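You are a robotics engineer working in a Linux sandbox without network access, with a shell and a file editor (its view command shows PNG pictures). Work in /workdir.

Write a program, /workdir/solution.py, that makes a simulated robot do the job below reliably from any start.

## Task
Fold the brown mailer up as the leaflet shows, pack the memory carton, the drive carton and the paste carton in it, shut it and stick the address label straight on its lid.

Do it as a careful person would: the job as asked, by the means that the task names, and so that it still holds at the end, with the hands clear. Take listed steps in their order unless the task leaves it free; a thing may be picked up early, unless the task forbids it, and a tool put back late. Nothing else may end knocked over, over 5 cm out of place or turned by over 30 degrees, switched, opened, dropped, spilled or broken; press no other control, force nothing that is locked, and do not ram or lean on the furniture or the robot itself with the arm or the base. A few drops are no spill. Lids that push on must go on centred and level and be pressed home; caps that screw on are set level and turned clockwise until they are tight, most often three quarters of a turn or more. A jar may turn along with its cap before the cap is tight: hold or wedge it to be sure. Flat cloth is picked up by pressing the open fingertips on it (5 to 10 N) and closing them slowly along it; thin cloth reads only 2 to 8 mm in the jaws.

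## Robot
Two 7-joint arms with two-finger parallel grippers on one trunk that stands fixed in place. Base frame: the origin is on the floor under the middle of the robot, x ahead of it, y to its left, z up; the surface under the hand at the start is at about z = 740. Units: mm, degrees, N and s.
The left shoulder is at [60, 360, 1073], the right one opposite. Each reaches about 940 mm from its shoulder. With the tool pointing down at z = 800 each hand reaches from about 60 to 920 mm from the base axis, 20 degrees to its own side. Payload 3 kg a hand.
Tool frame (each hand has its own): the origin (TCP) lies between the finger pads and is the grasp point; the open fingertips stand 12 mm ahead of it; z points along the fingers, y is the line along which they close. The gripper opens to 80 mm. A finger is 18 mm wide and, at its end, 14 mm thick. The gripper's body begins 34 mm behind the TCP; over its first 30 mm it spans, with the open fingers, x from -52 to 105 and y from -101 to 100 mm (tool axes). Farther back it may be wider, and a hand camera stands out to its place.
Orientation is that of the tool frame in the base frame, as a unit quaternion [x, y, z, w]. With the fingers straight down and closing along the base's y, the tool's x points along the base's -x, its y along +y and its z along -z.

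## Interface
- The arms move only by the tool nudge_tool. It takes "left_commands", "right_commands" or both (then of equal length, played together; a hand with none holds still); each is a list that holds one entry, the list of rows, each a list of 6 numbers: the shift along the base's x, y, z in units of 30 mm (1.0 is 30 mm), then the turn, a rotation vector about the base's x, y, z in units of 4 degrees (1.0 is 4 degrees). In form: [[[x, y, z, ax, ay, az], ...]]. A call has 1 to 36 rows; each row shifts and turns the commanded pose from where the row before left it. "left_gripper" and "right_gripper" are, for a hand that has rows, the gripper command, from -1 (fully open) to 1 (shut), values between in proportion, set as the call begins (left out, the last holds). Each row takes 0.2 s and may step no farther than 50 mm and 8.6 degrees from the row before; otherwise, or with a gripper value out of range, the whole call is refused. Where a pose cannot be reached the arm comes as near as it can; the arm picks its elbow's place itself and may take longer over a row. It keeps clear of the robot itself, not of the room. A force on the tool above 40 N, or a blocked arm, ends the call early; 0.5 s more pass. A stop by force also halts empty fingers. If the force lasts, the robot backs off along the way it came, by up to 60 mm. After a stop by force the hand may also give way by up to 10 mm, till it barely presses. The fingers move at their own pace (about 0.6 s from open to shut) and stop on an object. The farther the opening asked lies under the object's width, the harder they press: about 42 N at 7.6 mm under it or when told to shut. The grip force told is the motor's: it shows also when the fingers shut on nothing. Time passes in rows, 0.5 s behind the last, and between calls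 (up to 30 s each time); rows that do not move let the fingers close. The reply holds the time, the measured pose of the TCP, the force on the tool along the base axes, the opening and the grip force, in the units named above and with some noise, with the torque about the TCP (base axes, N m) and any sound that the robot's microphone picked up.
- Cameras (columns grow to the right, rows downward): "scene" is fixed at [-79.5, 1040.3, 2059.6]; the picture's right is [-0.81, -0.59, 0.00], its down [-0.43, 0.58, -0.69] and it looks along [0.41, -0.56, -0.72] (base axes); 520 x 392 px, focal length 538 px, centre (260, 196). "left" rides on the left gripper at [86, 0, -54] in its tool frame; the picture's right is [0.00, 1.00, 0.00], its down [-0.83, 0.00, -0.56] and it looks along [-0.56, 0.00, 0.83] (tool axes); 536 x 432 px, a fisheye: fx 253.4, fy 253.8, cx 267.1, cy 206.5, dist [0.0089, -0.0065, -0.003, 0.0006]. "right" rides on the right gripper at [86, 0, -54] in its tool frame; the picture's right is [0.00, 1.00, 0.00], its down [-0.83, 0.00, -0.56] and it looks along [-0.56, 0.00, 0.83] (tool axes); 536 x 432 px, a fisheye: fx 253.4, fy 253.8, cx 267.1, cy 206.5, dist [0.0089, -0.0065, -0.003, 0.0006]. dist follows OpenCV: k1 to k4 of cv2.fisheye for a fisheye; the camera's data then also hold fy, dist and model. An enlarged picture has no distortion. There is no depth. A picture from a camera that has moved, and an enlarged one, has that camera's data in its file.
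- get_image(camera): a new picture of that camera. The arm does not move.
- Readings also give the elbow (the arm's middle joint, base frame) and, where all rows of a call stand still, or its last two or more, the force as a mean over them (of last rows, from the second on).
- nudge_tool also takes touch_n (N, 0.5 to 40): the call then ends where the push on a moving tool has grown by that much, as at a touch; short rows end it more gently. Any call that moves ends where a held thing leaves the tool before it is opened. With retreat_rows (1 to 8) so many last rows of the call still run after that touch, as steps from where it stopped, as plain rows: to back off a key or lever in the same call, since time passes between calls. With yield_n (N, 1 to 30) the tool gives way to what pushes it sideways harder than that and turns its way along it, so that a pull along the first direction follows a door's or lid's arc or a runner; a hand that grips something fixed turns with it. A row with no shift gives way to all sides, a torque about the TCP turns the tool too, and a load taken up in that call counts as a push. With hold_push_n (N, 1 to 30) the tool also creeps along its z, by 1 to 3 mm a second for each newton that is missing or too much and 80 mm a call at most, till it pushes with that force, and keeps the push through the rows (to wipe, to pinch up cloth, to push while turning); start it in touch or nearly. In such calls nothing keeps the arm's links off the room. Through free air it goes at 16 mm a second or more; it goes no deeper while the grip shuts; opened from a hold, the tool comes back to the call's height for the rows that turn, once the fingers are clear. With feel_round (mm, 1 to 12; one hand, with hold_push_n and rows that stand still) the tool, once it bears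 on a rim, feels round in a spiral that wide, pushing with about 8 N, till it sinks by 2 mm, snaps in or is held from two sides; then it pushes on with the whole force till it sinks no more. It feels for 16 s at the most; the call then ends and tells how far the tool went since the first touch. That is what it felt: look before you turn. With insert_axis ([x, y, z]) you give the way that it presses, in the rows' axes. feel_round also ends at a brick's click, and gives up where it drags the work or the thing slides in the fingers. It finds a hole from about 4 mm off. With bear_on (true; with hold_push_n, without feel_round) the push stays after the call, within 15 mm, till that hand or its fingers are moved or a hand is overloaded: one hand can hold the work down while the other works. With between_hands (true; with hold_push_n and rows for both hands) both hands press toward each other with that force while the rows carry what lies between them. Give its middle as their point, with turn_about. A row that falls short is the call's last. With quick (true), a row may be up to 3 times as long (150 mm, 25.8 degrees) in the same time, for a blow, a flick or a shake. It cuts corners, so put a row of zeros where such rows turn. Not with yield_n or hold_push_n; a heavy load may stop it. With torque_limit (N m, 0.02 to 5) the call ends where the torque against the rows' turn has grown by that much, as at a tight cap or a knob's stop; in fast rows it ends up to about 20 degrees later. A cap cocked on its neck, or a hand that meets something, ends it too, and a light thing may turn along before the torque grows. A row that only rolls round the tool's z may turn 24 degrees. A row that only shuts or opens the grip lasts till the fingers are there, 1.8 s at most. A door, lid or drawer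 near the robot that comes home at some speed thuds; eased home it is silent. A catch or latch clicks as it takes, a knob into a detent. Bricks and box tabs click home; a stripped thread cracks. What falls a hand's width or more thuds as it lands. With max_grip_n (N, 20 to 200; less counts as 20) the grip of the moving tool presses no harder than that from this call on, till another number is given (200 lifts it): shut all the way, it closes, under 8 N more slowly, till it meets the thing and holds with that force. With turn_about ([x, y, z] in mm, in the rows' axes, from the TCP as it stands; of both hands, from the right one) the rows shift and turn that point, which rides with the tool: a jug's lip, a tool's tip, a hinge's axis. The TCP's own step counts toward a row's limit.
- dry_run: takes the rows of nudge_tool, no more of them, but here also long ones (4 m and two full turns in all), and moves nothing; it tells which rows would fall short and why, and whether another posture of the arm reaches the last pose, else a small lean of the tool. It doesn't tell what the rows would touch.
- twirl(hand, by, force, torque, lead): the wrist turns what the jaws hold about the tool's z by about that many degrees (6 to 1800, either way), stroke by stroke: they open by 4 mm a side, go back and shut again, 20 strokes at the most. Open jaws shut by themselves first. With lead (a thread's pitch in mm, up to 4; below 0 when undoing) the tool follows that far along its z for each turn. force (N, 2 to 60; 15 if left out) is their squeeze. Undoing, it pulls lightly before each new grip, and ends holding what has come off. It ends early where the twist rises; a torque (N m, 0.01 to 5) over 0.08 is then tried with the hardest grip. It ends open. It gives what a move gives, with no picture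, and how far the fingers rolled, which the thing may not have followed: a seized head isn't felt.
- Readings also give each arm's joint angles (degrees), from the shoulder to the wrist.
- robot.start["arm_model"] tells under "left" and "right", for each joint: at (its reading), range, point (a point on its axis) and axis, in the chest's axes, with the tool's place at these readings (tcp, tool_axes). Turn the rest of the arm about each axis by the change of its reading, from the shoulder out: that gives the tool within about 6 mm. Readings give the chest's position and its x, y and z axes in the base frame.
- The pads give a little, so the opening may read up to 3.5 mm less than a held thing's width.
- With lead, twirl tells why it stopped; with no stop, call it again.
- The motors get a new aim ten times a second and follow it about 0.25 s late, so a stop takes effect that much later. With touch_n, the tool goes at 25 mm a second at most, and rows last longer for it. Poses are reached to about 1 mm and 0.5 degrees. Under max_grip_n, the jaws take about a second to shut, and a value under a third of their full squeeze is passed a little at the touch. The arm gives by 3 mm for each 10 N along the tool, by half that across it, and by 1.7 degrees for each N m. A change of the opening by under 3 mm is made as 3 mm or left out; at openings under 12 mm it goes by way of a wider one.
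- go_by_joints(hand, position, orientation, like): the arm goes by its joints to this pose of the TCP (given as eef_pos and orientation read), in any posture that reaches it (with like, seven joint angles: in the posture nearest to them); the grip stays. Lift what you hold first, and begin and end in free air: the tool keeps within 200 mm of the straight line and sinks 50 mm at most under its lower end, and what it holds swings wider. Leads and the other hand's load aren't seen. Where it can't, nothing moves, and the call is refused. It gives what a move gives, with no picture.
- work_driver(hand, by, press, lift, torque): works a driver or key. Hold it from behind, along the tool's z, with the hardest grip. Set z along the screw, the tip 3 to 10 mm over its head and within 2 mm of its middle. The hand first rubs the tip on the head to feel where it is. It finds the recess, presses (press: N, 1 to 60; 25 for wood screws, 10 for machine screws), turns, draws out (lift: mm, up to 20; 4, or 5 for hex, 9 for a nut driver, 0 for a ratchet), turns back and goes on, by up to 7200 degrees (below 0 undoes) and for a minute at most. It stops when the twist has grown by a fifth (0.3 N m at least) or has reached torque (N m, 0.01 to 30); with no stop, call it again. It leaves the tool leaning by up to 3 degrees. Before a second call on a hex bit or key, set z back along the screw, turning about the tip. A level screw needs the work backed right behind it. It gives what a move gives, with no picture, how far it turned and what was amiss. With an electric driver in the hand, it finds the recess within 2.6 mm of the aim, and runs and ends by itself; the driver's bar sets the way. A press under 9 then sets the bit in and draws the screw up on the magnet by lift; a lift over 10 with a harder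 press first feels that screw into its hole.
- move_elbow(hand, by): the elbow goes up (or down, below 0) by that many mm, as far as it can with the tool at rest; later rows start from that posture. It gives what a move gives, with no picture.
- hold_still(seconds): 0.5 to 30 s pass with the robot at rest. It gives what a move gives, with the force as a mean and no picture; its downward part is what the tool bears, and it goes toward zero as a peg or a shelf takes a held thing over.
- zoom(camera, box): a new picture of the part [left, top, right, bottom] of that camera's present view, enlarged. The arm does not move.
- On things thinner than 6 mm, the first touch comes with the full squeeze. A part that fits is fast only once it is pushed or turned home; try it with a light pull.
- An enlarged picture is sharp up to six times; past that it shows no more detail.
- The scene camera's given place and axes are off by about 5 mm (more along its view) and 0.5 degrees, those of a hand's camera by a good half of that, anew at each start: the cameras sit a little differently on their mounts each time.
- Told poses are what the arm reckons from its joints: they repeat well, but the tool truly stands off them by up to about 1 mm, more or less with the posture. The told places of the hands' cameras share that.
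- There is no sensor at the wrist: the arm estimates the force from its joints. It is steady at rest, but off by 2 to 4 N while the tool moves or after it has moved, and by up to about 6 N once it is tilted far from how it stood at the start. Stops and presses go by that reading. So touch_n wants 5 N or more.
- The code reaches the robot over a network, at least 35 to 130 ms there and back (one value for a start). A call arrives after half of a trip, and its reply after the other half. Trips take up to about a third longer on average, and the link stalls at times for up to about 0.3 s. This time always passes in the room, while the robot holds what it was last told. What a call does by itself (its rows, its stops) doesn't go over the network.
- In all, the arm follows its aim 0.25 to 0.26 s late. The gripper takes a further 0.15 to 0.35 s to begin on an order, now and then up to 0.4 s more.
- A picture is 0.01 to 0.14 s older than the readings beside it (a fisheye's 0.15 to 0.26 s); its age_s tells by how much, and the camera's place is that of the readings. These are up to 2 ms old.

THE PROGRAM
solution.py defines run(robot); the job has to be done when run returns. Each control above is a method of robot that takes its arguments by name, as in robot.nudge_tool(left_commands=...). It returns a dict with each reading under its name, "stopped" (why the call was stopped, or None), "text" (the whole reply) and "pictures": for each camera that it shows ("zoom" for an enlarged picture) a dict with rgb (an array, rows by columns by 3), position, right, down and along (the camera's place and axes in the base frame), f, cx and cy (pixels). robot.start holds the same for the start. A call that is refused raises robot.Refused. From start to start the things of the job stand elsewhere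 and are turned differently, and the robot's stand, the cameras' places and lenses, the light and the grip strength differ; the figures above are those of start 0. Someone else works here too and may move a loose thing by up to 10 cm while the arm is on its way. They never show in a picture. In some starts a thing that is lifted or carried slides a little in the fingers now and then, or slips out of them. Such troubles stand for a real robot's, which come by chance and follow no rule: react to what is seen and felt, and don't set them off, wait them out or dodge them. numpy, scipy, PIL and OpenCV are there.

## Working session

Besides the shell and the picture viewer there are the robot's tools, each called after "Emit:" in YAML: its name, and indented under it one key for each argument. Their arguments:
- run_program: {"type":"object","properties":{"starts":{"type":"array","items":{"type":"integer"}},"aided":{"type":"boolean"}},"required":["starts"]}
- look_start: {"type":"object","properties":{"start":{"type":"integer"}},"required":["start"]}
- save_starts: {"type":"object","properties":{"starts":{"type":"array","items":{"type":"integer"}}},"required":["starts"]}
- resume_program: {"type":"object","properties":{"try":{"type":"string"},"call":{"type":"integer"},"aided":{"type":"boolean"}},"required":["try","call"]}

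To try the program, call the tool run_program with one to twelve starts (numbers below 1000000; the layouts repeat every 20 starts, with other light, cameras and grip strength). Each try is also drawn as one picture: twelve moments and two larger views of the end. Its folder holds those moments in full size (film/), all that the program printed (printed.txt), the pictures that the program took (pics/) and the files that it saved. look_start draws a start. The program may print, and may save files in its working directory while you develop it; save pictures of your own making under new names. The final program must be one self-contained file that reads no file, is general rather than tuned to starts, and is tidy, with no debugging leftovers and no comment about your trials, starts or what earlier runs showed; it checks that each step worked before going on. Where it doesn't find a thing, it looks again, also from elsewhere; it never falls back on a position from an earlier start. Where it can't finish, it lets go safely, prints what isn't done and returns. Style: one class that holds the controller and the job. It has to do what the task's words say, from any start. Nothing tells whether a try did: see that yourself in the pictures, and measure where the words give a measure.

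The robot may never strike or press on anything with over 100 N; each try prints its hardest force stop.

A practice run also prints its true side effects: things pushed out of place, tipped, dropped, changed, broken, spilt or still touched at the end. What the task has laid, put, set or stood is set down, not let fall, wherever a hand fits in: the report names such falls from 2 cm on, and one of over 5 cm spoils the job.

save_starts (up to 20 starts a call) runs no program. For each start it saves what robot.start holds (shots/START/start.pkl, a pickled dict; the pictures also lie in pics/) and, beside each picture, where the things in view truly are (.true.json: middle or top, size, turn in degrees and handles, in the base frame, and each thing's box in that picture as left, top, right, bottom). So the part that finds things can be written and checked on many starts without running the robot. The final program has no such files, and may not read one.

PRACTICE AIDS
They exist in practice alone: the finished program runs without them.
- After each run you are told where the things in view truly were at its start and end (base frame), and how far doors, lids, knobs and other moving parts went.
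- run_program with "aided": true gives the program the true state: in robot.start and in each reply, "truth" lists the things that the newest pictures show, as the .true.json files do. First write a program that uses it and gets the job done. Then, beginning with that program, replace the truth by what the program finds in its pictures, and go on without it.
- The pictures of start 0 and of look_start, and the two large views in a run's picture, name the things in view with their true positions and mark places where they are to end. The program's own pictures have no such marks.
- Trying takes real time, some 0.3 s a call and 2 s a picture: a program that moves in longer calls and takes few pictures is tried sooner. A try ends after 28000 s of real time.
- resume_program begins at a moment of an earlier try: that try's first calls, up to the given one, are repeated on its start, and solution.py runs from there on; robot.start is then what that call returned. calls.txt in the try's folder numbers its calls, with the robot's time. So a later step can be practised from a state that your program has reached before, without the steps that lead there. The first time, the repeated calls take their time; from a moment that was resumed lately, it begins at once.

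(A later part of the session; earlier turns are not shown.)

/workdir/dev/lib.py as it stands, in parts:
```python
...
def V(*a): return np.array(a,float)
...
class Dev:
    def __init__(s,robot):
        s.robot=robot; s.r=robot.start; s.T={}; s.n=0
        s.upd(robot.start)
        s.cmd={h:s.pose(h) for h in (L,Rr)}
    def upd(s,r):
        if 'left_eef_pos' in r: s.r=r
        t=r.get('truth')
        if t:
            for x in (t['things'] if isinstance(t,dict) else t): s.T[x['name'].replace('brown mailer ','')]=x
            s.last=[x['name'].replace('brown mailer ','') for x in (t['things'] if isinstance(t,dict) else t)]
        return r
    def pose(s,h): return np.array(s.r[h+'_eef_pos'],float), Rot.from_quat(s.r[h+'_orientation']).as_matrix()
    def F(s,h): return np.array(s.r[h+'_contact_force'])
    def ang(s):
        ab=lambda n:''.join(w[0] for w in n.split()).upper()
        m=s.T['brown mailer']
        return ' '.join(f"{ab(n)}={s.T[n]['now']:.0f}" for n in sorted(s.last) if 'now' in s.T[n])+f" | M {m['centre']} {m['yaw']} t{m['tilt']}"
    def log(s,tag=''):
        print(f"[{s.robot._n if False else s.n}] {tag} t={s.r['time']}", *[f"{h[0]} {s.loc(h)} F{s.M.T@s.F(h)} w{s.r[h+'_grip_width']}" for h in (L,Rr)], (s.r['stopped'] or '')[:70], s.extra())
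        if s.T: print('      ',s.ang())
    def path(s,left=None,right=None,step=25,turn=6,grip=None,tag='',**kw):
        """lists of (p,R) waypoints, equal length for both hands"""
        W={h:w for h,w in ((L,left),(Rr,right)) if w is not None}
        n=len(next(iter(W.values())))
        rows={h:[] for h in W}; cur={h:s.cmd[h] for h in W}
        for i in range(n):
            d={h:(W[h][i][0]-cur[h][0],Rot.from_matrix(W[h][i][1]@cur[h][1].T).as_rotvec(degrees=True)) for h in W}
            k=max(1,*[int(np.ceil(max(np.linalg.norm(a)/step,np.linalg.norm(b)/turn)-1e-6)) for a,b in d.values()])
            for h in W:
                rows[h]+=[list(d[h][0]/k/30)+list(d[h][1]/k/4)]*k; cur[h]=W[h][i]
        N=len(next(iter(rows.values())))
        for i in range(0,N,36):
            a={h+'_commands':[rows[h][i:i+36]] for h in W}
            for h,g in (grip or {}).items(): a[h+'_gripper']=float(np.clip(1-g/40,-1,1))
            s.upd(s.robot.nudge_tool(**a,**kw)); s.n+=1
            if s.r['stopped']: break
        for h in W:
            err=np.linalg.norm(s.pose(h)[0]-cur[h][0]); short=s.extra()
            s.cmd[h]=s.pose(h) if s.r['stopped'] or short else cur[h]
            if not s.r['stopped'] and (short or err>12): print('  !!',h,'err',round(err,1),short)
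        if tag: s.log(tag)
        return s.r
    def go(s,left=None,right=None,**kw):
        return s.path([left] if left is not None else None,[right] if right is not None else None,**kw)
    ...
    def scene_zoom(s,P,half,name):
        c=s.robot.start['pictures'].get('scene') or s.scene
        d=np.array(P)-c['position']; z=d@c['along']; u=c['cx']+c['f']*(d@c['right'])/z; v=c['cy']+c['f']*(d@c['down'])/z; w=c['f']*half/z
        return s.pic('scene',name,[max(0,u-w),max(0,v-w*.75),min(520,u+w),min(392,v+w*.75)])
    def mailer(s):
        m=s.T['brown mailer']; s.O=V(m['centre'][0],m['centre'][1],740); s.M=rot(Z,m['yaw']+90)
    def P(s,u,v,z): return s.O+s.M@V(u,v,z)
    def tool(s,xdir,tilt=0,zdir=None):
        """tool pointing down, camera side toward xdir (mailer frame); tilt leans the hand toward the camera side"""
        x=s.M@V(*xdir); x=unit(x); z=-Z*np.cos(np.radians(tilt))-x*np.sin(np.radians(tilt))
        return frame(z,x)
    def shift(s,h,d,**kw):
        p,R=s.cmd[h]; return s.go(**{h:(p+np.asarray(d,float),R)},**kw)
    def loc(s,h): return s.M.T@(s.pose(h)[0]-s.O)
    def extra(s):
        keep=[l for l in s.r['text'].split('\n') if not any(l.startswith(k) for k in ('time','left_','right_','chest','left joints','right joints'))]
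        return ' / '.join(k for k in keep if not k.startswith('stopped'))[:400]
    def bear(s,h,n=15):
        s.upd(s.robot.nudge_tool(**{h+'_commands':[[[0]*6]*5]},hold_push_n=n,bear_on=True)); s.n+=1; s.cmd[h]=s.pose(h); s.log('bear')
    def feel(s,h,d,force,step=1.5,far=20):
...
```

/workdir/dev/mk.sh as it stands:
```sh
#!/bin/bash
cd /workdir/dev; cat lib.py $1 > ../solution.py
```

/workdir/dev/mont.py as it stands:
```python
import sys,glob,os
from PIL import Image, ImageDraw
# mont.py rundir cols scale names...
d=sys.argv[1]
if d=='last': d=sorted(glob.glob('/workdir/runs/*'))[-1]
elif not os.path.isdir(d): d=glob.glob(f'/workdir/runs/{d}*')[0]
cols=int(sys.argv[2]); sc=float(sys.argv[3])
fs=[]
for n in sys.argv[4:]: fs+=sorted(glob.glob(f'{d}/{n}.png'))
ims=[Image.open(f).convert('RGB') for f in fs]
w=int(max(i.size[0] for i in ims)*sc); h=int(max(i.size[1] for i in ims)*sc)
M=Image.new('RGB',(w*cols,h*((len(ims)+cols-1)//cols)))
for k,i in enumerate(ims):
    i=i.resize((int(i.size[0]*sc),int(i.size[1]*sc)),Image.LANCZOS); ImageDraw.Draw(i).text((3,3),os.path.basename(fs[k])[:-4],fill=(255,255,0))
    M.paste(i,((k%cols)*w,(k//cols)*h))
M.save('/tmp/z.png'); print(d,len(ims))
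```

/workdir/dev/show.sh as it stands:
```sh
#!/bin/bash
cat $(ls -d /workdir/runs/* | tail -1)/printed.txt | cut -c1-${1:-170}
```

```bash
cd /workdir && ls runs/002_start14 runs/002_start14/pics runs/003_start5 runs/004_start14 runs/005_start14 | head -80; cat runs/012_start14/printed.txt | cut -c1-220
```

```text
runs/002_start14:
b_scene.png
c_zoom.png
calls.txt
d_zoom.png
e_zoom.png
f_zoom.png
film
film.png
g_zoom.png
h_zoom.png
i_zoom.png
pics
printed.txt
solution.py

runs/002_start14/pics:
000_left.json
000_left.png
000_right.json
000_right.png
000_scene.json
000_scene.png
002_scene.json
002_scene.png
003_zoom.json
003_zoom.png
004_zoom.json
004_zoom.png
005_zoom.json
005_zoom.png
006_zoom.json
006_zoom.png
007_zoom.json
007_zoom.png
008_zoom.json
008_zoom.png
009_zoom.json
009_zoom.png

runs/003_start5:
calls.txt
film
film.png
g0.pkl
g0.png
g1.pkl
g1.png
g2.pkl
g2.png
g3.pkl
g3.png
g4.pkl
g4.png
g5.pkl
g5.png
leaf.pkl
leaf.png
leaf0.pkl
leaf0.png
leaf1.pkl
leaf1.png
leaf2.pkl
leaf2.png
leaf3.pkl
leaf3.png
leaf4.pkl
leaf4.png
pics
printed.txt
solution.py
top.pkl
top.png
top0.pkl
top0.png
top1.pkl
top1.png
top2.pkl
top2.png
top3.pkl
[3] bear t=6.3 l [ -0.6 255.6  12.7] F[0.9 1.2 1.9] w0.0 r [  0.8 -50.   16.7] F[-5.6 -8.2 24.5] w70.0  
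       BW=0 FW=0 LIW=-0 LOW=0 LWT=0 RBE=0 RFE=0 RIW=-0 ROW=0 RWT=-0 | M [452.0, 36.0, 741.0] -82.0 t0
[4] p t=7.7 l [ -1.  248.8  12.2] F[-0.5  8.9 -0.1] w0.0 r [  0.8 -50.   16.7] F[-5.7 -8.3 24.9] w70.0  
       BW=0 FW=0 LFE=0 LIW=-0 LOW=0 LWT=-0 RBE=0 RFE=0 ROW=0 RWT=-0 | M [452.0, 36.0, 741.0] -82.0 t0
[5] a6 t=8.8 l [ -0.9 247.6  27.8] F[0.3 8.7 0. ] w0.0 r [  0.8 -50.   16.7] F[-5.3 -8.4 24.5] w70.0  
       BW=0 FW=0 LIW=5 LOW=1 LWT=5 RBE=0 RFE=0 RIW=-0 ROW=0 RWT=-0 | M [452.0, 36.0, 741.0] -82.0 t0
[6] a12 t=10.1 l [ -1.1 243.2  41.4] F[-1.4  6.8  0.8] w0.0 r [  1.  -49.9  16.7] F[-5.2 -8.3 24.2] w70.0  
       BW=0 FW=0 LFE=0 LIW=11 LOW=1 LWT=12 RBE=0 RFE=0 ROW=0 RWT=-0 | M [452.0, 36.0, 741.0] -82.0 t0
[7] a20 t=11.5 l [ -0.7 235.9  60.1] F[-0.2  4.3  1.2] w0.0 r [  1.  -49.9  16.7] F[-4.9 -7.6 23.6] w70.0  
       BW=0 FW=0 LFE=0 LIW=15 LOW=5 LWT=16 RBE=0 RFE=0 ROW=0 RWT=-0 | M [452.0, 36.0, 741.0] -82.0 t0
[8] a30 t=13.2 l [ -0.8 222.4  80.3] F[ 1.5  1.3 -0.4] w0.0 r [  1.  -49.9  16.7] F[-5.8 -8.2 25.4] w70.0  
       BW=0 FW=0 LFE=0 LIW=-2 LOW=0 LWT=3 RBE=0 RFE=0 ROW=0 RWT=-0 | M [452.0, 36.0, 741.0] -82.0 t0
[9] a40 t=15.0 l [ -0.5 207.3  97.2] F[ 0.9  1.2 -1. ] w0.0 r [  1.1 -49.8  16.7] F[-4.9 -7.6 24.1] w70.0  
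       BW=0 FW=0 LFE=0 LIW=-2 LOW=0 LWT=3 RBE=0 RFE=0 ROW=0 RWT=-0 | M [452.0, 36.0, 741.0] -82.0 t0
[10] a50 t=16.8 l [ -0.6 190.2 108.9] F[ 1.8  0.9 -0.1] w0.0 r [  1.1 -49.7  16.7] F[-4.7 -7.2 24.3] w70.0  
       BW=0 FW=0 LFE=0 LIW=-2 LOW=0 LWT=3 RBE=0 RFE=0 ROW=0 RWT=-0 | M [452.0, 36.0, 741.0] -82.0 t0
[11] a60 t=18.5 l [ -0.6 171.7 116.1] F[-0.5  2.   0.4] w0.0 r [  1.2 -49.7  16.7] F[-4.5 -6.9 23.9] w70.0  
       BW=0 FW=0 LFE=0 LIW=-2 LOW=0 LWT=3 RBE=0 RFE=0 ROW=0 RWT=-0 | M [452.0, 36.0, 741.0] -82.0 t0
[12] a75 t=20.4 l [ -0.4 140.3 125. ] F[-1.5  0.3 -0.9] w0.0 r [  1.2 -49.7  16.7] F[-4.  -6.6 23.5] w70.0  
       BW=0 FW=0 LFE=0 LIW=-2 LOW=0 LWT=3 RBE=0 RFE=0 ROW=0 RWT=-0 | M [452.0, 36.0, 741.0] -82.0 t0
[14] back t=22.6 l [ -0.5 223.3  79. ] F[-1.7 -0.6 -0.2] w0.0 r [  1.2 -49.6  16.7] F[-3.9 -6.5 23.4] w70.0  
       BW=0 FW=0 LFE=0 LIW=-2 LOW=0 LWT=3 RBE=0 RFE=0 ROW=0 RWT=-0 | M [452.0, 36.0, 741.0] -82.0 t0
[16] a90 t=25.1 l [ -0.1 106.5 129.5] F[1.4 2.  0.2] w0.0 r [  1.5 -49.6  17. ] F[-3.7 -6.7 23.7] w70.0  
       BW=0 FW=0 LFE=0 LOW=0 LWT=3 RBE=0 RFE=0 RIW=-0 ROW=0 RWT=-0 | M [452.0, 36.0, 741.0] -82.0 t0
[17] back t=27.2 l [ -0.3 223.   79.7] F[-0.   1.2  0. ] w0.0 r [  1.5 -49.5  17. ] F[-4.8 -7.  25.4] w70.0  
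       BW=0 FW=0 LFE=0 LIW=-2 LOW=0 LWT=3 RBE=0 RFE=0 ROW=0 RWT=-0 | M [452.0, 36.0, 741.0] -82.0 t0
[18] a105 t=29.8 l [ -0.6  73.3 124.7] F[-0.7  1.8  0.6] w0.0 r [  1.6 -49.4  17. ] F[-3.9 -5.5 23.9] w70.0  
       BW=0 FW=0 LFE=0 LOW=0 LWT=3 RBE=0 RFE=0 RIW=-0 ROW=0 RWT=-0 | M [452.0, 36.0, 741.0] -82.0 t0
[19] back t=32.3 l [ -0.4 222.8  79.5] F[-2.4 -0.3  1.2] w0.0 r [  1.6 -49.4  17.1] F[-2.9 -4.9 23. ] w70.0  
       BW=0 FW=0 LFE=0 LIW=-2 LOW=0 LWT=3 RBE=0 RFE=0 ROW=0 RWT=-0 | M [452.0, 36.0, 741.0] -82.0 t0
[20] a120 t=35.3 l [ -0.5  42.8 111.4] F[-0.6 -0.3  0.1] w0.0 r [  1.7 -49.3  17. ] F[-3.8 -3.9 24.2] w70.0  
       BW=0 FW=0 LBE=-0 LFE=0 LOW=0 RBE=0 RFE=0 RIW=-0 ROW=0 RWT=-0 | M [452.0, 36.0, 741.0] -82.0 t0
[21] back t=38.2 l [ -0.6 223.2  79.1] F[-0.7  3.1  2.4] w0.0 r [  1.8 -49.2  17.1] F[-3.7 -4.9 24.5] w70.0  
       BW=0 FW=0 LFE=0 LIW=-2 LOW=0 LWT=3 RBE=0 RFE=0 ROW=0 RWT=-0 | M [452.0, 36.0, 741.0] -82.0 t0
[21] 8s t=46.8 l [ -0.7 223.   79.3] F[-0.6  3.2  2.3] w0.0 r [  1.9 -49.1  17.1] F[-2.9 -4.  23.3] w70.0  
       BW=0 FW=0 LFE=0 LIW=-2 LOW=0 LWT=3 RBE=0 RFE=0 ROW=0 RWT=-0 | M [452.0, 37.0, 741.0] -82.0 t0
```

```bash
cd /workdir && python3 dev/mont.py 003 2 1.0 'leaf*'
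```

```text
/workdir/runs/003_start5 6
```

View /tmp/z.png

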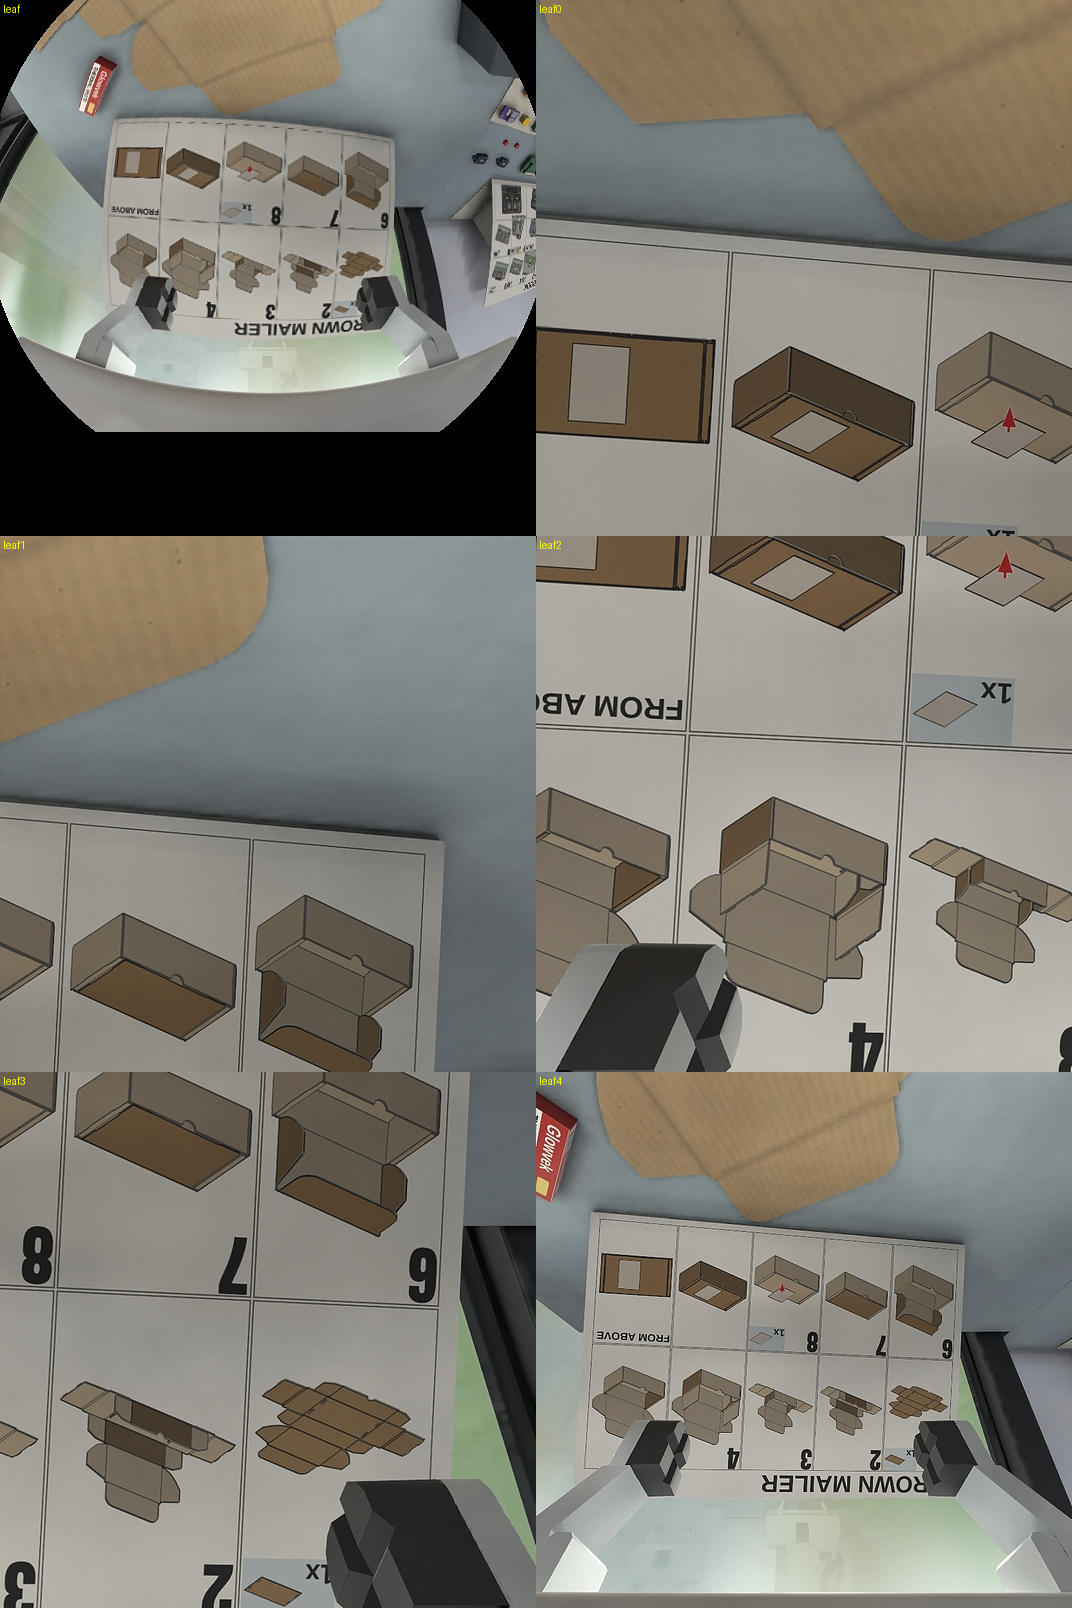

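```bash
cd /workdir && cat runs/011_start11/printed.txt | cut -c1-200; tail -22 runs/011_start11/solution.py; cat runs/010_start5/printed.txt | cut -c1-200 | tail -30
```

```text
[3] bear t=6.1 l [  0.1 191.9  14.8] F[-5.3  5.1 29.7] w80.0 r [-135.7   34.3   25.3] F[ 1.6 -0.3  1. ] w0.0  
       BW=-0 FW=0 LBE=-0 LFE=-0 LIW=1 LLW=-0 LOW=-0 LWT=-1 RFE=-0 ROW=0 | M [428.0, 92.0, 742.0] -80.0 t0
[5] p2 t=8.2 l [  0.2 191.9  14.8] F[-4.5  4.6 26.2] w80.0 r [-133.5   34.9   12.2] F[-3.2 -0.7  0.1] w0.0  
       BW=-0 FW=0 LBE=-0 LFE=0 LIW=1 LLW=0 LOW=-0 LWT=-1 RFE=0 ROW=0 | M [428.0, 92.0, 742.0] -80.0 t0
[6] p4 t=8.9 l [  0.6 191.9  14.9] F[-5.8  4.1 26.7] w80.0 r [-132.1   33.9   12.2] F[-5.9 -2.3  1.5] w0.0  
       BW=-0 FW=-0 LBE=0 LFE=0 LIW=1 LLW=0 LOW=-0 LWT=-1 RFE=0 ROW=-0 | M [429.0, 93.0, 742.0] -79.0 t0
[7] a6 t=10.3 l [  0.6 191.9  14.8] F[-4.3  2.4 29. ] w80.0 r [-132.2   34.4   19.7] F[-3.9  1.9 -0.7] w0.0  
       BW=-0 FW=4 LBE=0 LFE=0 LIW=1 LLW=0 LOW=-1 LWT=1 RFE=0 ROW=-0 | M [429.0, 93.0, 745.0] -79.0 t1
[8] a20 t=12.4 l [  1.1 191.7  15. ] F[-3.5  2.  28. ] w80.0 r [-130.3   35.    35.6] F[-5.7  1.9 -2.4] w0.0  
       BW=-0 FW=6 LBE=0 LFE=0 LIW=4 LLW=0 LOW=-2 LWT=3 RFE=0 ROW=-0 | M [431.0, 94.0, 760.0] -79.0 t6
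  !! right err 30.8 right hand out of reach, approached as far as the arm can: row 2 (row 2: the arm would meet the other arm; short by 3.0 mm and 0.0 degrees)
[9] a45 t=13.3 l [  1.2 191.7  15. ] F[-3.6  2.  28.3] w80.0 r [-129.6   34.7   36.9] F[-6.  -0.1 -2.9] w0.0  right hand out of reach, approached as far as the arm can: row 2 (row 2: the arm would mee
       BW=-0 FW=7 LBE=0 LFE=0 LIW=4 LLW=0 LOW=-2 LWT=3 RFE=0 ROW=-0 | M [432.0, 94.0, 761.0] -79.0 t6
  !! right err 47.8 right hand out of reach, approached as far as the arm can: row 1 (row 1: the arm would meet the other arm; short by 4.0 mm and 0.0 degrees)
[10] a65 t=14.1 l [  1.2 191.7  15. ] F[-3.5  2.  28.1] w80.0 r [-129.6   34.6   36.9] F[-5.6 -0.2 -2.9] w0.0  right hand out of reach, approached as far as the arm can: row 1 (row 1: the arm would me
       BW=-0 FW=7 LBE=0 LFE=0 LIW=4 LLW=0 LOW=-2 LWT=3 RFE=0 ROW=-0 | M [432.0, 94.0, 761.0] -79.0 t6
    d.bear(L,28)
    z=12.1
    def pt(a,r=69,press=0,drop=0):
        t=np.radians(a); return (d.P(-56.5-(r*np.cos(t)+9-press),v,z+r*np.sin(t)-drop),RW)
    d.go(right=pt(0,press=-5),step=8)
    d.go(right=pt(0,press=2),step=3,tag='p2')
    d.go(right=pt(0,press=4),step=3,tag='p4')
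    d.path(right=[pt(a,press=4) for a in (3,6)],step=2,tag='a6')
    d.path(right=[pt(a,press=4) for a in (10,15,20)],step=3,tag='a20')
    d.path(right=[pt(a,press=4) for a in (25,30,35,40,45)],step=4,tag='a45')
    d.path(right=[pt(a,press=4,drop=(a-45)*.5) for a in (50,55,60,65)],step=4,tag='a65')
    if d.T['front wall']['now']<20: return
    def push(a,r=55):
        t=np.radians(a); p=V(-56.5-r*np.cos(t)-1.5*np.sin(t)-9,v,1.5+r*np.sin(t)-1.5*np.cos(t)+12)
        if a<90: p=V(-56.5-69.5*np.cos(t)-10.5,v,max(13,69.5*np.sin(t)-4))
        return (d.P(*p),RW)
    d.path(right=[push(a) for a in (50,40,30)],step=8,tag='back30')
    for top in (90,105,120,135):
        d.path(right=[push(a) for a in range(45,top+1,15)],step=20,tag=f'a{top}')
        d.path(right=[push(a) for a in range(top-15,44,-15)],step=20,tag=f'back')
    d.upd(d.robot.hold_still(seconds=8)); d.log('8s')
    d.scene_zoom(d.P(-50,0,30),150,'a0')
       BW=0 FW=0 LBE=0 LFE=0 L=0 RBE=0 RFE=0 RLW=0 ROW=0 RWT=-0 | M [459.0, 2.0, 741.0] -67.0 t0
[12] a6 t=15.2 l [-129.2  -35.    18.8] F[-6.  -0.2 -0.5] w0.0 r [ 53.  -35.4  18. ] F[-0.8  2.5 14.8] w0.0  
       BW=1 FW=3 LBE=0 LFE=0 L=0 RBE=0 RFE=0 RLW=0 ROW=0 RWT=-0 | M [460.0, 3.0, 742.0] -67.0 t1
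[13] a20 t=16.9 l [-127.4  -34.9   33.5] F[-8.5 -0.2 -1.3] w0.0 r [ 53.5 -35.4  18.3] F[ 0.2  2.5 15.2] w0.0  
       BW=4 FW=6 LBE=0 LFE=0 L=0 RBE=0 RFE=0 RLW=0 ROW=1 RWT=-0 | M [461.0, 3.0, 746.0] -67.0 t4
[14] a45 t=19.3 l [-112.5  -35.8   47.9] F[-13.   -0.1   3.7] w0.0 r [ 55.3 -35.5  18.1] F[ 7.3  2.9 11.6] w0.0  
       BW=0 FW=30 LBE=0 LFE=0 L=0 RBE=0 RFE=0 RLW=0 ROW=1 RWT=-0 | M [466.0, 5.0, 741.0] -67.0 t0
[15] a60 t=20.8 l [-102.1  -35.4   55.9] F[0.2 0.2 0.2] w0.0 r [ 54.4 -35.6  18. ] F[ 4.2  2.7 14.1] w0.0  
       BW=0 FW=9 LBE=0 LFE=-0 L=0 RBE=0 RFE=0 RLW=0 ROW=0 RWT=-0 | M [466.0, 4.0, 741.0] -67.0 t0
[16] back30 t=22.6 l [-127.   -35.4   29.9] F[1.2 0.1 1.2] w0.0 r [ 54.3 -35.6  18. ] F[ 4.   3.1 14.2] w0.0  
       BW=0 FW=9 LBE=0 LFE=-0 L=0 RBE=0 RFE=0 RLW=0 ROW=0 RWT=-0 | M [466.0, 4.0, 741.0] -67.0 t0
  !! left err 22.0 left hand out of reach, approached as far as the arm can: row 3 (row 3: the arm would meet the other arm; short by 3.0 mm and 0.0 degrees)
[17] a90 t=23.9 l [-87.9 -35.1  61.7] F[ 0.1 -0.6  0.6] w0.0 r [ 54.2 -35.6  18. ] F[ 3.2  2.4 14.5] w0.0  left hand out of reach, approached as far as the arm can: row 3 (row 3: the arm would meet th
       BW=0 FW=9 LBE=0 LFE=-0 L=0 RBE=0 RFE=0 RLW=0 ROW=0 RWT=-0 | M [466.0, 4.0, 741.0] -67.0 t0
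[18] back t=26.5 l [-127.1  -34.6   30.1] F[0.5 0.5 1.1] w0.0 r [ 54.1 -35.6  18. ] F[ 3.5  3.1 14.5] w0.0  
       BW=0 FW=9 LBE=0 LFE=-0 L=0 RBE=0 RFE=0 RLW=0 ROW=0 RWT=-0 | M [465.0, 4.0, 741.0] -67.0 t0
  !! left err 45.7 left hand out of reach, approached as far as the arm can: row 4 (row 4: the arm would meet the other arm; short by 19.0 mm and 0.0 degrees)
[19] a120 t=27.9 l [-85.  -35.1  63.1] F[0.3 1.  0.3] w0.0 r [ 54.  -35.6  18. ] F[ 3.1  2.8 14.5] w0.0  left hand out of reach, approached as far as the arm can: row 4 (row 4: the arm would meet the 
       BW=0 FW=9 LBE=0 LFE=-0 L=0 RBE=0 RFE=0 RLW=0 ROW=0 RWT=-0 | M [465.0, 4.0, 741.0] -67.0 t0
  !! left err 52.9 left hand out of reach, approached as far as the arm can: row 1 (row 1: the arm would meet the other arm; short by 16.0 mm and 0.0 degrees)
[20] back t=28.6 l [-85.1 -35.   62.9] F[0.2 1.  0.3] w0.0 r [ 54.  -35.6  18. ] F[ 2.8  2.7 14.7] w0.0  left hand out of reach, approached as far as the arm can: row 1 (row 1: the arm would meet the 
       BW=0 FW=9 LBE=0 LFE=-0 L=0 RBE=0 RFE=0 RLW=0 ROW=0 RWT=-0 | M [465.0, 4.0, 741.0] -67.0 t0
  !! left err 69.9 left hand out of reach, approached as far as the arm can: row 5 (row 5: the arm would meet the other arm; short by 19.0 mm and 0.0 degrees)
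[21] a150 t=30.2 l [-85.3 -34.9  63.3] F[ 1.2 -0.3  0.2] w0.0 r [ 53.9 -35.6  18. ] F[ 2.8  2.7 14.9] w0.0  left hand out of reach, approached as far as the arm can: row 5 (row 5: the arm would meet t
       BW=0 FW=9 LBE=0 LFE=-0 L=0 RBE=0 RFE=-0 RLW=0 ROW=0 RWT=-0 | M [465.0, 4.0, 741.0] -67.0 t0
  !! left err 53.0 left hand out of reach, approached as far as the arm can: row 1 (row 1: the arm would meet the other arm; short by 20.0 mm and 0.0 degrees)
[22] back t=30.9 l [-85.3 -34.9  63.2] F[ 1.1 -0.3  0.2] w0.0 r [ 53.9 -35.6  18. ] F[ 2.7  2.8 14.8] w0.0  left hand out of reach, approached as far as the arm can: row 1 (row 1: the arm would meet t
       BW=0 FW=9 LBE=0 LFE=-0 L=0 RBE=0 RFE=-0 RLW=0 ROW=0 RWT=-0 | M [465.0, 4.0, 741.0] -67.0 t0
[22] 8s t=39.5 l [-85.4 -34.9  63.2] F[ 1.  -0.2  0.2] w0.0 r [ 53.6 -35.7  18. ] F[ 2.1  2.5 15. ] w0.0  
       BW=0 FW=9 LBE=0 LFE=-0 L=0 RBE=0 RFE=-0 RLW=0 ROW=0 RWT=-0 | M [465.0, 4.0, 741.0] -67.0 t0
```

```bash
cd /workdir && python3 - <<'E'
import re
s=open('dev/lib.py').read()
s=s.replace('''        return ' '.join(f"{ab(n)}={s.T[n]['now']:.0f}" for n in sorted(s.last) if 'now' in s.T[n])+f" | M {m['centre']} {m['yaw']} t{m['tilt']}"''',
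'''        return ' '.join(f"{ab(n)}={s.T[n]['now']:.0f}" for n in sorted(s.last) if 'now' in s.T[n] and abs(s.T[n]['now'])>0.6)+f" | M {[int(c) for c in m['centre']]} {m['yaw']:.0f} t{m['tilt']}"''')
s=s.replace('''        print(f"[{s.robot._n if False else s.n}] {tag} t={s.r['time']}", *[f"{h[0]} {s.loc(h)} F{s.M.T@s.F(h)} w{s.r[h+'_grip_width']}" for h in (L,Rr)], (s.r['stopped'] or '')[:70], s.extra())
        if s.T: print('      ',s.ang())''',
'''        f=lambda a,n=1:','.join(f'{x:.{n}f}' for x in a)
        print(f"[{s.n}] {tag} t{s.r['time']:.0f}", *[f"{h[0]}({f(s.loc(h))}) F({f(s.M.T@s.F(h),0)}) w{s.r[h+'_grip_width']:.0f}" for h in s.moved], s.ang() if s.T else '', (s.r['stopped'] or '')[:70], s.extra()[-110:])''')
s=s.replace("s.T={}; s.n=0","s.T={}; s.n=0; s.moved=(L,Rr)")
s=s.replace("        n=len(next(iter(W.values())))\n","        n=len(next(iter(W.values()))); s.moved=tuple(W)\n")
s=s.replace("s.cmd[h]=s.pose(h); s.log('bear')","s.cmd[h]=s.pose(h); s.moved=(h,); s.log('bear')")
s=s.replace("print('  !!',h,'err',round(err,1),short)","print('  !!',h,'err',round(err,1),short[-110:])")
s+='''
    def p(s,h,W,**kw): return s.path(**{h:W},**kw)
def r2(a,x,y):
    t=np.radians(a); return V(x*np.cos(t)-y*np.sin(t),x*np.sin(t)+y*np.cos(t))
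HAND={1:L,-1:Rr}
TH=1.35
'''
open('dev/lib.py','w').write(s)
E
cat > dev/e6.py <<'E'
def edge_pose(d,sd,u,E,lean=0):
    c=E+r2(-lean,9,12); return d.P(u,sd*c[0],c[1]),d.tool((0,sd,0),lean)
def lift(d,sd,u,hinge,Ln,top,pre=3):
    W=HAND[sd]; H0=V(hinge,TH)
    d.p(W,[edge_pose(d,sd,u,V(hinge+Ln+7,30)),edge_pose(d,sd,u,V(hinge+Ln+7,6))],step=30)
    d.p(W,[edge_pose(d,sd,u,V(hinge+Ln+5,-.2)),edge_pose(d,sd,u,V(hinge+Ln-pre,-.2))],step=4,tag='press')
    arc=lambda a,r:edge_pose(d,sd,u,H0+r2(a,r,-TH))
    d.p(W,[arc(a,Ln-pre) for a in range(5,top+1,5)],step=8,tag=f'lift{top}')
    d.p(W,[arc(top,Ln+8)],step=8,tag='free')
def push_pose(d,sd,u,hinge,Ln,a,lean,depth):
    H0=V(hinge,TH)
    E=H0+r2(a,Ln,-TH)-r2(-lean,0,depth) if a<90-lean else H0+r2(a,Ln-depth,-TH)
    E[1]=max(E[1],8)
    return edge_pose(d,sd,u,E,lean)
def run(robot):
    d=Dev(robot); d.mailer(); sd=1; W=HAND[sd]; H=HAND[-sd]
    RH=d.tool((0,-sd,0)); 
    for k,u in enumerate((-85,85)):
        uh=np.sign(u)*60
        d.go(**{W:edge_pose(d,sd,u,V(175,80)),H:(d.P(uh,-sd*55,50),RH)},grip={W:0,H:80},step=45,turn=8)
        d.p(H,[(d.P(uh,-sd*55,16),RH)],step=20); d.bear(H,25)
        lift(d,sd,u,95,53,50)
        pp=lambda a:push_pose(d,sd,u,95,53,a,10,13)
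        d.p(W,[edge_pose(d,sd,u,V(160,35),10),edge_pose(d,sd,u,V(156,9),10)],step=15)
        if k==0:
            a0=20
            for top in (60,90,105,120,135):
                d.p(W,[pp(a) for a in range(top,a0-1,-15)][::-1],step=15,tag=f'push{top}')
                a0=top-45
                d.p(W,[pp(a) for a in range(top-15,a0-1,-15)],step=15,tag='back')
            d.upd(robot.hold_still(seconds=10)); d.log('10s')
        else:
            d.p(W,[pp(a) for a in range(15,121,15)],step=15,tag='push120')
            d.p(W,[pp(a) for a in (105,90,75)],step=15,tag='back')
        d.shift(W,V(0,0,40))
    d.go(**{W:edge_pose(d,sd,0,V(250,80)),H:(d.P(60,-sd*55,40),RH)},step=45,turn=8)
    d.p(H,[(d.P(0,-sd*55,40),RH),(d.P(0,-sd*55,16),RH)],step=30); d.bear(H,25)
    lift(d,sd,0,169.7,70.8,75)
    d.shift(W,V(0,0,40),tag='end')
    d.scene_zoom(d.P(0,100,30),200,'a0')
E
dev/mk.sh e6.py
```

```text
(no output)
```

Emit:
run_program:
  starts: [14]
  aided: true

```text
start 14: the program ran to its end; ended at 67 s after 40 calls; force stops 1, the hardest at 40 N; side effects: parcel is still touched; parcel front is still touched; picture: runs/013_start14/film.png
truly, at the start (base frame, mm): brown mailer middle [451.0, 35.0, 741.0], turned -82.0 degrees; memory carton middle [798.0, -246.0, 748.0], turned 85.0 degrees; brown mailer inside top [455.0, 36.0, 743.0], turned -82.0 degrees; drive carton middle [484.0, -247.0, 748.0], turned 158.0 degrees; paste carton middle [646.0, -228.0, 748.0], turned -40.0 degrees; address label middle [600.0, 312.0, 815.0], turned -72.0 degrees; brown mailer right inner wall middle [481.0, -169.0, 741.0], turned to 0.0 degrees (shut 90.0, open 0.0); brown mailer left lid wing middle [613.0, 172.0, 741.0], turned to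 0.0 degrees (shut 90.0, open 0.0); brown mailer left back ear middle [522.0, 167.0, 741.0], turned to 0.0 degrees (shut 90.0, open 0.0); label feeder middle [639.0, 325.0, 777.0], turned -72.0 degrees; brown mailer right wall top middle [475.0, -133.0, 741.0], turned to 0.0 degrees (shut 90.0, open 0.0); brown mailer lid middle [629.0, 61.0, 741.0], turned to -0.0 degrees (shut 90.0, open 0.0); brown mailer back wall middle [541.0, 48.0, 741.0], turned to -0.0 degrees (shut 90.0, open 0.0); brown mailer tuck flap middle [713.0, 73.0, 741.0], turned to -0.0 degrees (shut 90.0, open 0.0); brown mailer right outer wall middle [470.0, -96.0, 741.0], turned to -0.0 degrees (shut 90.0, open 0.0); brown mailer left outer wall middle [432.0, 166.0, 741.0], turned to -0.0 degrees (shut 90.0, open 0.0)
truly, at the end (base frame, mm): brown mailer middle [462.0, 13.0, 741.0], turned -78.0 degrees; memory carton middle [798.0, -246.0, 748.0], turned 85.0 degrees; brown mailer inside top [466.0, 14.0, 743.0], turned -78.0 degrees; drive carton middle [488.0, -259.0, 748.0], turned 167.0 degrees; paste carton middle [646.0, -228.0, 748.0], turned -40.0 degrees; address label middle [600.0, 312.0, 815.0], turned -72.0 degrees; brown mailer front wall middle [374.0, -5.0, 741.0], turned to 0.0 degrees (shut 90.0, open 0.0); brown mailer right outer wall middle [489.0, -117.0, 742.0], turned to 0.0 degrees (shut 90.0, open 0.0); brown mailer back wall middle [551.0, 31.0, 741.0], turned to 0.0 degrees (shut 90.0, open 0.0); brown mailer right front ear middle [399.0, -122.0, 742.0], turned to 0.7 degrees (shut 90.0, open 0.0); brown mailer left inner wall middle [420.0, 216.0, 742.0], turned to -0.0 degrees (shut 90.0, open 0.0); brown mailer right back ear middle [574.0, -86.0, 742.0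], turned to 0.8 degrees (shut 90.0, open 0.0); brown mailer left wall top middle [428.0, 180.0, 742.0], turned to -0.0 degrees (shut 90.0, open 0.0); brown mailer right wall top middle [496.0, -153.0, 742.0], turned to 0.1 degrees (shut 90.0, open 0.0); brown mailer left outer wall middle [435.0, 143.0, 741.0], turned to 0.0 degrees (shut 90.0, open 0.0); brown mailer left front ear middle [351.0, 110.0, 752.0], turned to 25.9 degrees (shut 90.0, open 0.0)
truly, parts that move: brown mailer right inner wall turns from 90 (shut) to 0 (open) degrees: 0 at the start, 0 to 0 on the way, -0 at the end; brown mailer left lid wing turns from 90 (shut) to 0 (open) degrees: 0 at the start, 0 to 0 on the way, 0 at the end; brown mailer left back ear turns from 90 (shut) to 0 (open) degrees: 0 at the start, 0 to 0.1 on the way, 0.1 at the end; brown mailer right wall top turns from 90 (shut) to 0 (open) degrees: 0 at the start, 0 to 0.1 on the way, 0.1 at the end; brown mailer lid turns from 90 (shut) to 0 (open) degrees: -0 at the start, -0 to -0 on the way, 0 at the end; brown mailer back wall turns from 90 (shut) to 0 (open) degrees: -0 at the start, -0 to -0 on the way, 0 at the end; brown mailer tuck flap turns from 90 (shut) to 0 (open) degrees: -0 at the start, -0 to -0 on the way, -0 at the end; brown mailer right outer wall turns from 90 (shut) to 0 (open) degrees: -0 at the start, -0 to 0.3 on the way, 0 at the end
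61, 12, 741] -78 t0  stops so far: 1, the hardest at 40 N
  !! left err 0.7 stops so far: 1, the hardest at 40 N
  !! left err 1.2 stops so far: 1, the hardest at 40 N
  !! right err 0.7 stops so far: 1, the hardest at 40 N
  !! right err 1.0 stops so far: 1, the hardest at 40 N
[22] bear t43 r(60.5,-55.1,15.2) F(-8,-5,25) w80 RBE=1 | M [461, 13, 741] -78 t0  stops so far: 1, the hardest at 40 N
  !! left err 1.2 stops so far: 1, the hardest at 40 N
  !! left err 0.6 stops so far: 1, the hardest at 40 N
[24] press t46 l(85.6,153.9,12.1) F(-1,3,2) w0 RBE=1 | M [462, 13, 741] -78 t0  stops so far: 1, the hardest at 40 N
  !! left err 1.0 stops so far: 1, the hardest at 40 N
[25] lift50 t48 l(85.5,137.9,50.3) F(-2,-1,0) w0 RBE=1 | M [462, 13, 741] -78 t0  stops so far: 1, the hardest at 40 N
  !! left err 1.2 stops so far: 1, the hardest at 40 N
[26] free t49 l(83.9,144.2,58.8) F(-2,3,1) w0 RBE=1 | M [462, 13, 741] -78 t0  stops so far: 1, the hardest at 40 N
  !! left err 1.3 stops so far: 1, the hardest at 40 N
  !! left err 0.6 stops so far: 1, the hardest at 40 N
[28] push120 t53 l(84.7,86.7,46.9) F(1,1,0) w0 RBE=1 | M [462, 13, 741] -78 t0  stops so far: 1, the hardest at 40 N
  !! left err 0.9 stops so far: 1, the hardest at 40 N
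[29] back t54 l(84.4,118.1,50.0) F(-2,1,0) w0 RBE=1 | M [462, 13, 741] -78 t0  stops so far: 1, the hardest at 40 N
  !! left err 0.6 stops so far: 1, the hardest at 40 N
  !! left err 0.8 stops so far: 1, the hardest at 40 N
  !! right err 10.6 stops so far: 1, the hardest at 40 N
  !! right err 0.7 stops so far: 1, the hardest at 40 N
[33] bear t59 r(0.1,-54.8,15.3) F(-7,-5,25) w80 LFE=26 RBE=1 RFE=1 | M [462, 13, 741] -78 t0  stops so far: 1, the hardest at 40 N
  !! left err 0.8 stops so far: 1, the hardest at 40 N
  !! left err 0.6 stops so far: 1, the hardest at 40 N
[35] press t62 l(-0.5,246.8,12.0) F(-1,6,3) w0 LFE=26 RBE=1 RFE=1 | M [462, 13, 741] -78 t0  stops so far: 1, the hardest at 40 N
  !! left err 1.4 stops so far: 1, the hardest at 40 N
[36] lift75 t65 l(0.8,196.5,77.9) F(1,2,2) w0 RBE=1 RFE=1 | M [462, 13, 741] -78 t0  stops so far: 1, the hardest at 40 N
  !! left err 1.5 stops so far: 1, the hardest at 40 N
[37] free t66 l(-0.7,201.7,89.3) F(-0,1,1) w0 RBE=1 RFE=1 | M [462, 13, 741] -78 t0  stops so far: 1, the hardest at 40 N
  !! left err 0.3 stops so far: 1, the hardest at 40 N
[38] end t67 l(-0.6,201.4,129.5) F(1,1,1) w0 LFE=26 RBE=1 RFE=1 | M [462, 13, 741] -78 t0  stops so far: 1, the hardest at 40 N
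```

```bash
cd /workdir && dev/show.sh 200 | grep -v '!!' | head -24; sed -i 's/ if not k.startswith(.stopped.))/ if not k.startswith(("stopped","stops so far")))/' dev/lib.py; grep -n "stops so far" dev/lib.py
```

```text
[3] bear t6 r(-59.7,-55.5,15.4) F(-6,-5,24) w80  | M [451, 35, 741] -82 t0  
[5] press t8 l(-86.0,156.1,12.5) F(-1,7,0) w0  | M [451, 35, 741] -82 t0  
[6] lift50 t11 l(-86.0,138.7,52.2) F(-2,6,4) w0 LFE=49 | M [451, 35, 741] -82 t0  
[7] free t12 l(-85.2,144.1,59.3) F(0,0,1) w0 LFE=20 | M [451, 35, 741] -82 t0  
[9] push60 t15 l(-85.8,132.8,42.9) F(1,1,-1) w0 LFE=51 RBE=1 RFE=1 | M [453, 31, 742] -81 t0 stopped in row 4 (left hand): the force on the tool passed its limit a stops so far: 1, the hardest at 40 N
[10] back t16 l(-84.8,155.5,18.5) F(-0,-0,1) w0 LFE=25 RBE=1 RFE=1 | M [453, 31, 741] -81 t0  stops so far: 1, the hardest at 40 N
[11] push90 t18 l(-84.7,107.1,51.8) F(-0,1,0) w0 LFE=56 RFE=1 | M [460, 12, 742] -79 t0  stops so far: 1, the hardest at 40 N
[12] back t19 l(-85.3,142.6,35.5) F(-2,1,-2) w0 LFE=26 RFE=1 | M [460, 12, 741] -78 t0  stops so far: 1, the hardest at 40 N
[13] push105 t21 l(-84.9,97.0,50.4) F(0,1,0) w0 LFE=26 RFE=1 | M [460, 12, 741] -78 t0  stops so far: 1, the hardest at 40 N
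[14] back t22 l(-85.3,130.8,43.6) F(-1,1,1) w0 LFE=26 RFE=1 | M [460, 12, 741] -78 t0  stops so far: 1, the hardest at 40 N
[15] push120 t23 l(-84.6,87.2,46.8) F(0,1,-1) w0 LFE=26 RFE=1 | M [460, 12, 741] -78 t0  stops so far: 1, the hardest at 40 N
[16] back t25 l(-84.9,118.5,49.9) F(0,1,-0) w0 LFE=26 RFE=1 | M [461, 12, 741] -78 t0  stops so far: 1, the hardest at 40 N
[17] push135 t26 l(-85.3,79.4,40.8) F(-1,1,-1) w0 LFE=26 RFE=1 | M [461, 12, 741] -78 t0  stops so far: 1, the hardest at 40 N
[18] back t27 l(-84.6,106.9,51.4) F(-1,1,-0) w0 LFE=26 RFE=1 | M [461, 12, 742] -78 t0  stops so far: 1, the hardest at 40 N
[18] 10s t38 l(-85.0,106.5,51.5) F(-0,1,0) w0 LFE=26 RFE=1 | M [461, 12, 741] -78 t0  stops so far: 1, the hardest at 40 N
[22] bear t43 r(60.5,-55.1,15.2) F(-8,-5,25) w80 RBE=1 | M [461, 13, 741] -78 t0  stops so far: 1, the hardest at 40 N
[24] press t46 l(85.6,153.9,12.1) F(-1,3,2) w0 RBE=1 | M [462, 13, 741] -78 t0  stops so far: 1, the hardest at 40 N
[25] lift50 t48 l(85.5,137.9,50.3) F(-2,-1,0) w0 RBE=1 | M [462, 13, 741] -78 t0  stops so far: 1, the hardest at 40 N
[26] free t49 l(83.9,144.2,58.8) F(-2,3,1) w0 RBE=1 | M [462, 13, 741] -78 t0  stops so far: 1, the hardest at 40 N
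[28] push120 t53 l(84.7,86.7,46.9) F(1,1,0) w0 RBE=1 | M [462, 13, 741] -78 t0  stops so far: 1, the hardest at 40 N
[29] back t54 l(84.4,118.1,50.0) F(-2,1,0) w0 RBE=1 | M [462, 13, 741] -78 t0  stops so far: 1, the hardest at 40 N
[33] bear t59 r(0.1,-54.8,15.3) F(-7,-5,25) w80 LFE=26 RBE=1 RFE=1 | M [462, 13, 741] -78 t0  stops so far: 1, the hardest at 40 N
[35] press t62 l(-0.5,246.8,12.0) F(-1,6,3) w0 LFE=26 RBE=1 RFE=1 | M [462, 13, 741] -78 t0  stops so far: 1, the hardest at 40 N
[36] lift75 t65 l(0.8,196.5,77.9) F(1,2,2) w0 RBE=1 RFE=1 | M [462, 13, 741] -78 t0  stops so far: 1, the hardest at 40 N
80:        return ' / '.join(k for k in keep if not k.startswith(("stopped","stops so far")))[:400]
```

View /workdir/runs/013_start14/film.png

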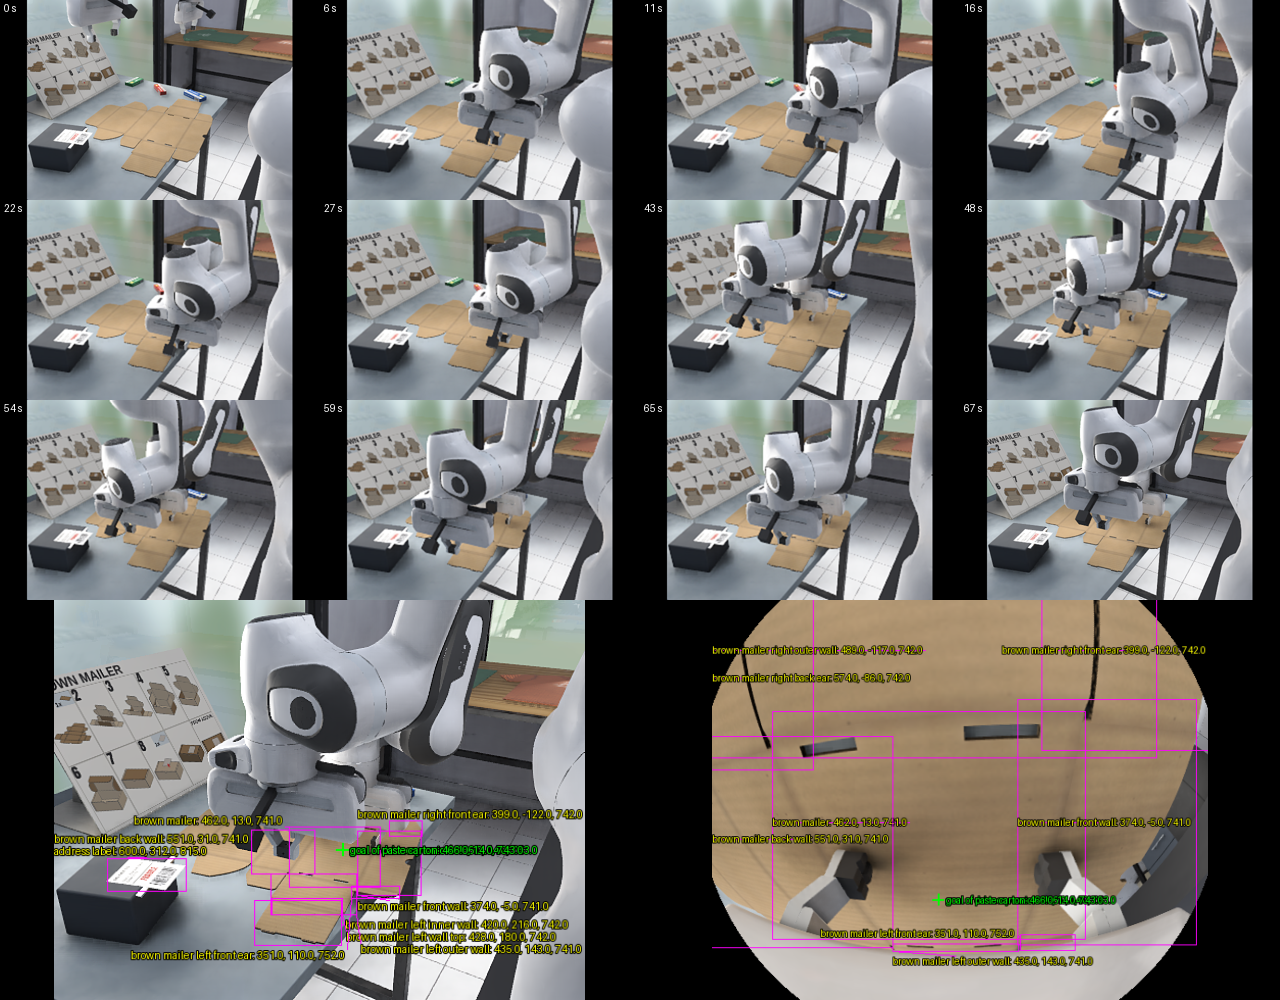

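```bash
cd /workdir && cat > dev/e7.py <<'E'
def run(robot):
    d=Dev(robot); d.mailer(); H,W=L,Rr
    RH=d.tool((0,1,0)); RW=d.tool((0,-1,0))
    v=65
    d.go(**{H:(d.P(0,192,70),RH),W:(d.P(-148,v,70),RW)},grip={W:0,H:66},step=45,turn=8)
    d.go(**{H:(d.P(0,192,16),RH),W:(d.P(-148,v,17),RW)},step=20); d.bear(H,30)
    def fw(a,r):
        E=r2(a,r,-TH); return d.P(-56.5-E[0]-14,v,TH+E[1]+12-.2*(a==0)),RW
    d.p(W,[fw(0,76),fw(0,64)],step=4,tag='press')
    for A in ((4,8,12,16,20),(25,30,35,40,45),range(50,91,5),range(95,121,5)):
        d.p(W,[fw(a,np.interp(a,[0,40,70],[64,65,66.5])) for a in A],step=8,tag=f'a{A[-1]}')
    d.p(W,[fw(120,80),fw(110,110)],step=8,tag='free')
    d.upd(robot.hold_still(seconds=5)); d.log('5s')
    v=-112; Ln=219.8-56.5+3
    def bw(a,r):
        E=r2(a,r,-TH); return d.P(56.5+E[0]+14,v,TH+E[1]+12-.2*(a==0)),RW
    d.p(W,[(d.P(-20,v,130),RW),(d.P(56.5+Ln+22,v,60),RW),(d.P(56.5+Ln+22,v,17),RW)],step=40)
    d.p(W,[bw(0,Ln+7),bw(0,Ln-12)],step=4,tag='press')
    for A in ((2,4,6,8,10),(15,20,25),(30,35,40,45),range(50,71,5),range(75,101,5),range(105,131,5)):
        d.p(W,[bw(a,np.interp(a,[0,30,90],[Ln-12,Ln-11,Ln-7])) for a in A],step=15,tag=f'a{A[-1]}')
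    d.scene_zoom(d.P(0,0,60),230,'a0')
    d.p(W,[bw(130,Ln+15)],step=8)
    d.shift(W,d.M@V(0,-80,30),tag='free')
    d.scene_zoom(d.P(0,0,60),230,'a1')
E
dev/mk.sh e7.py
```

```text
(no output)
```

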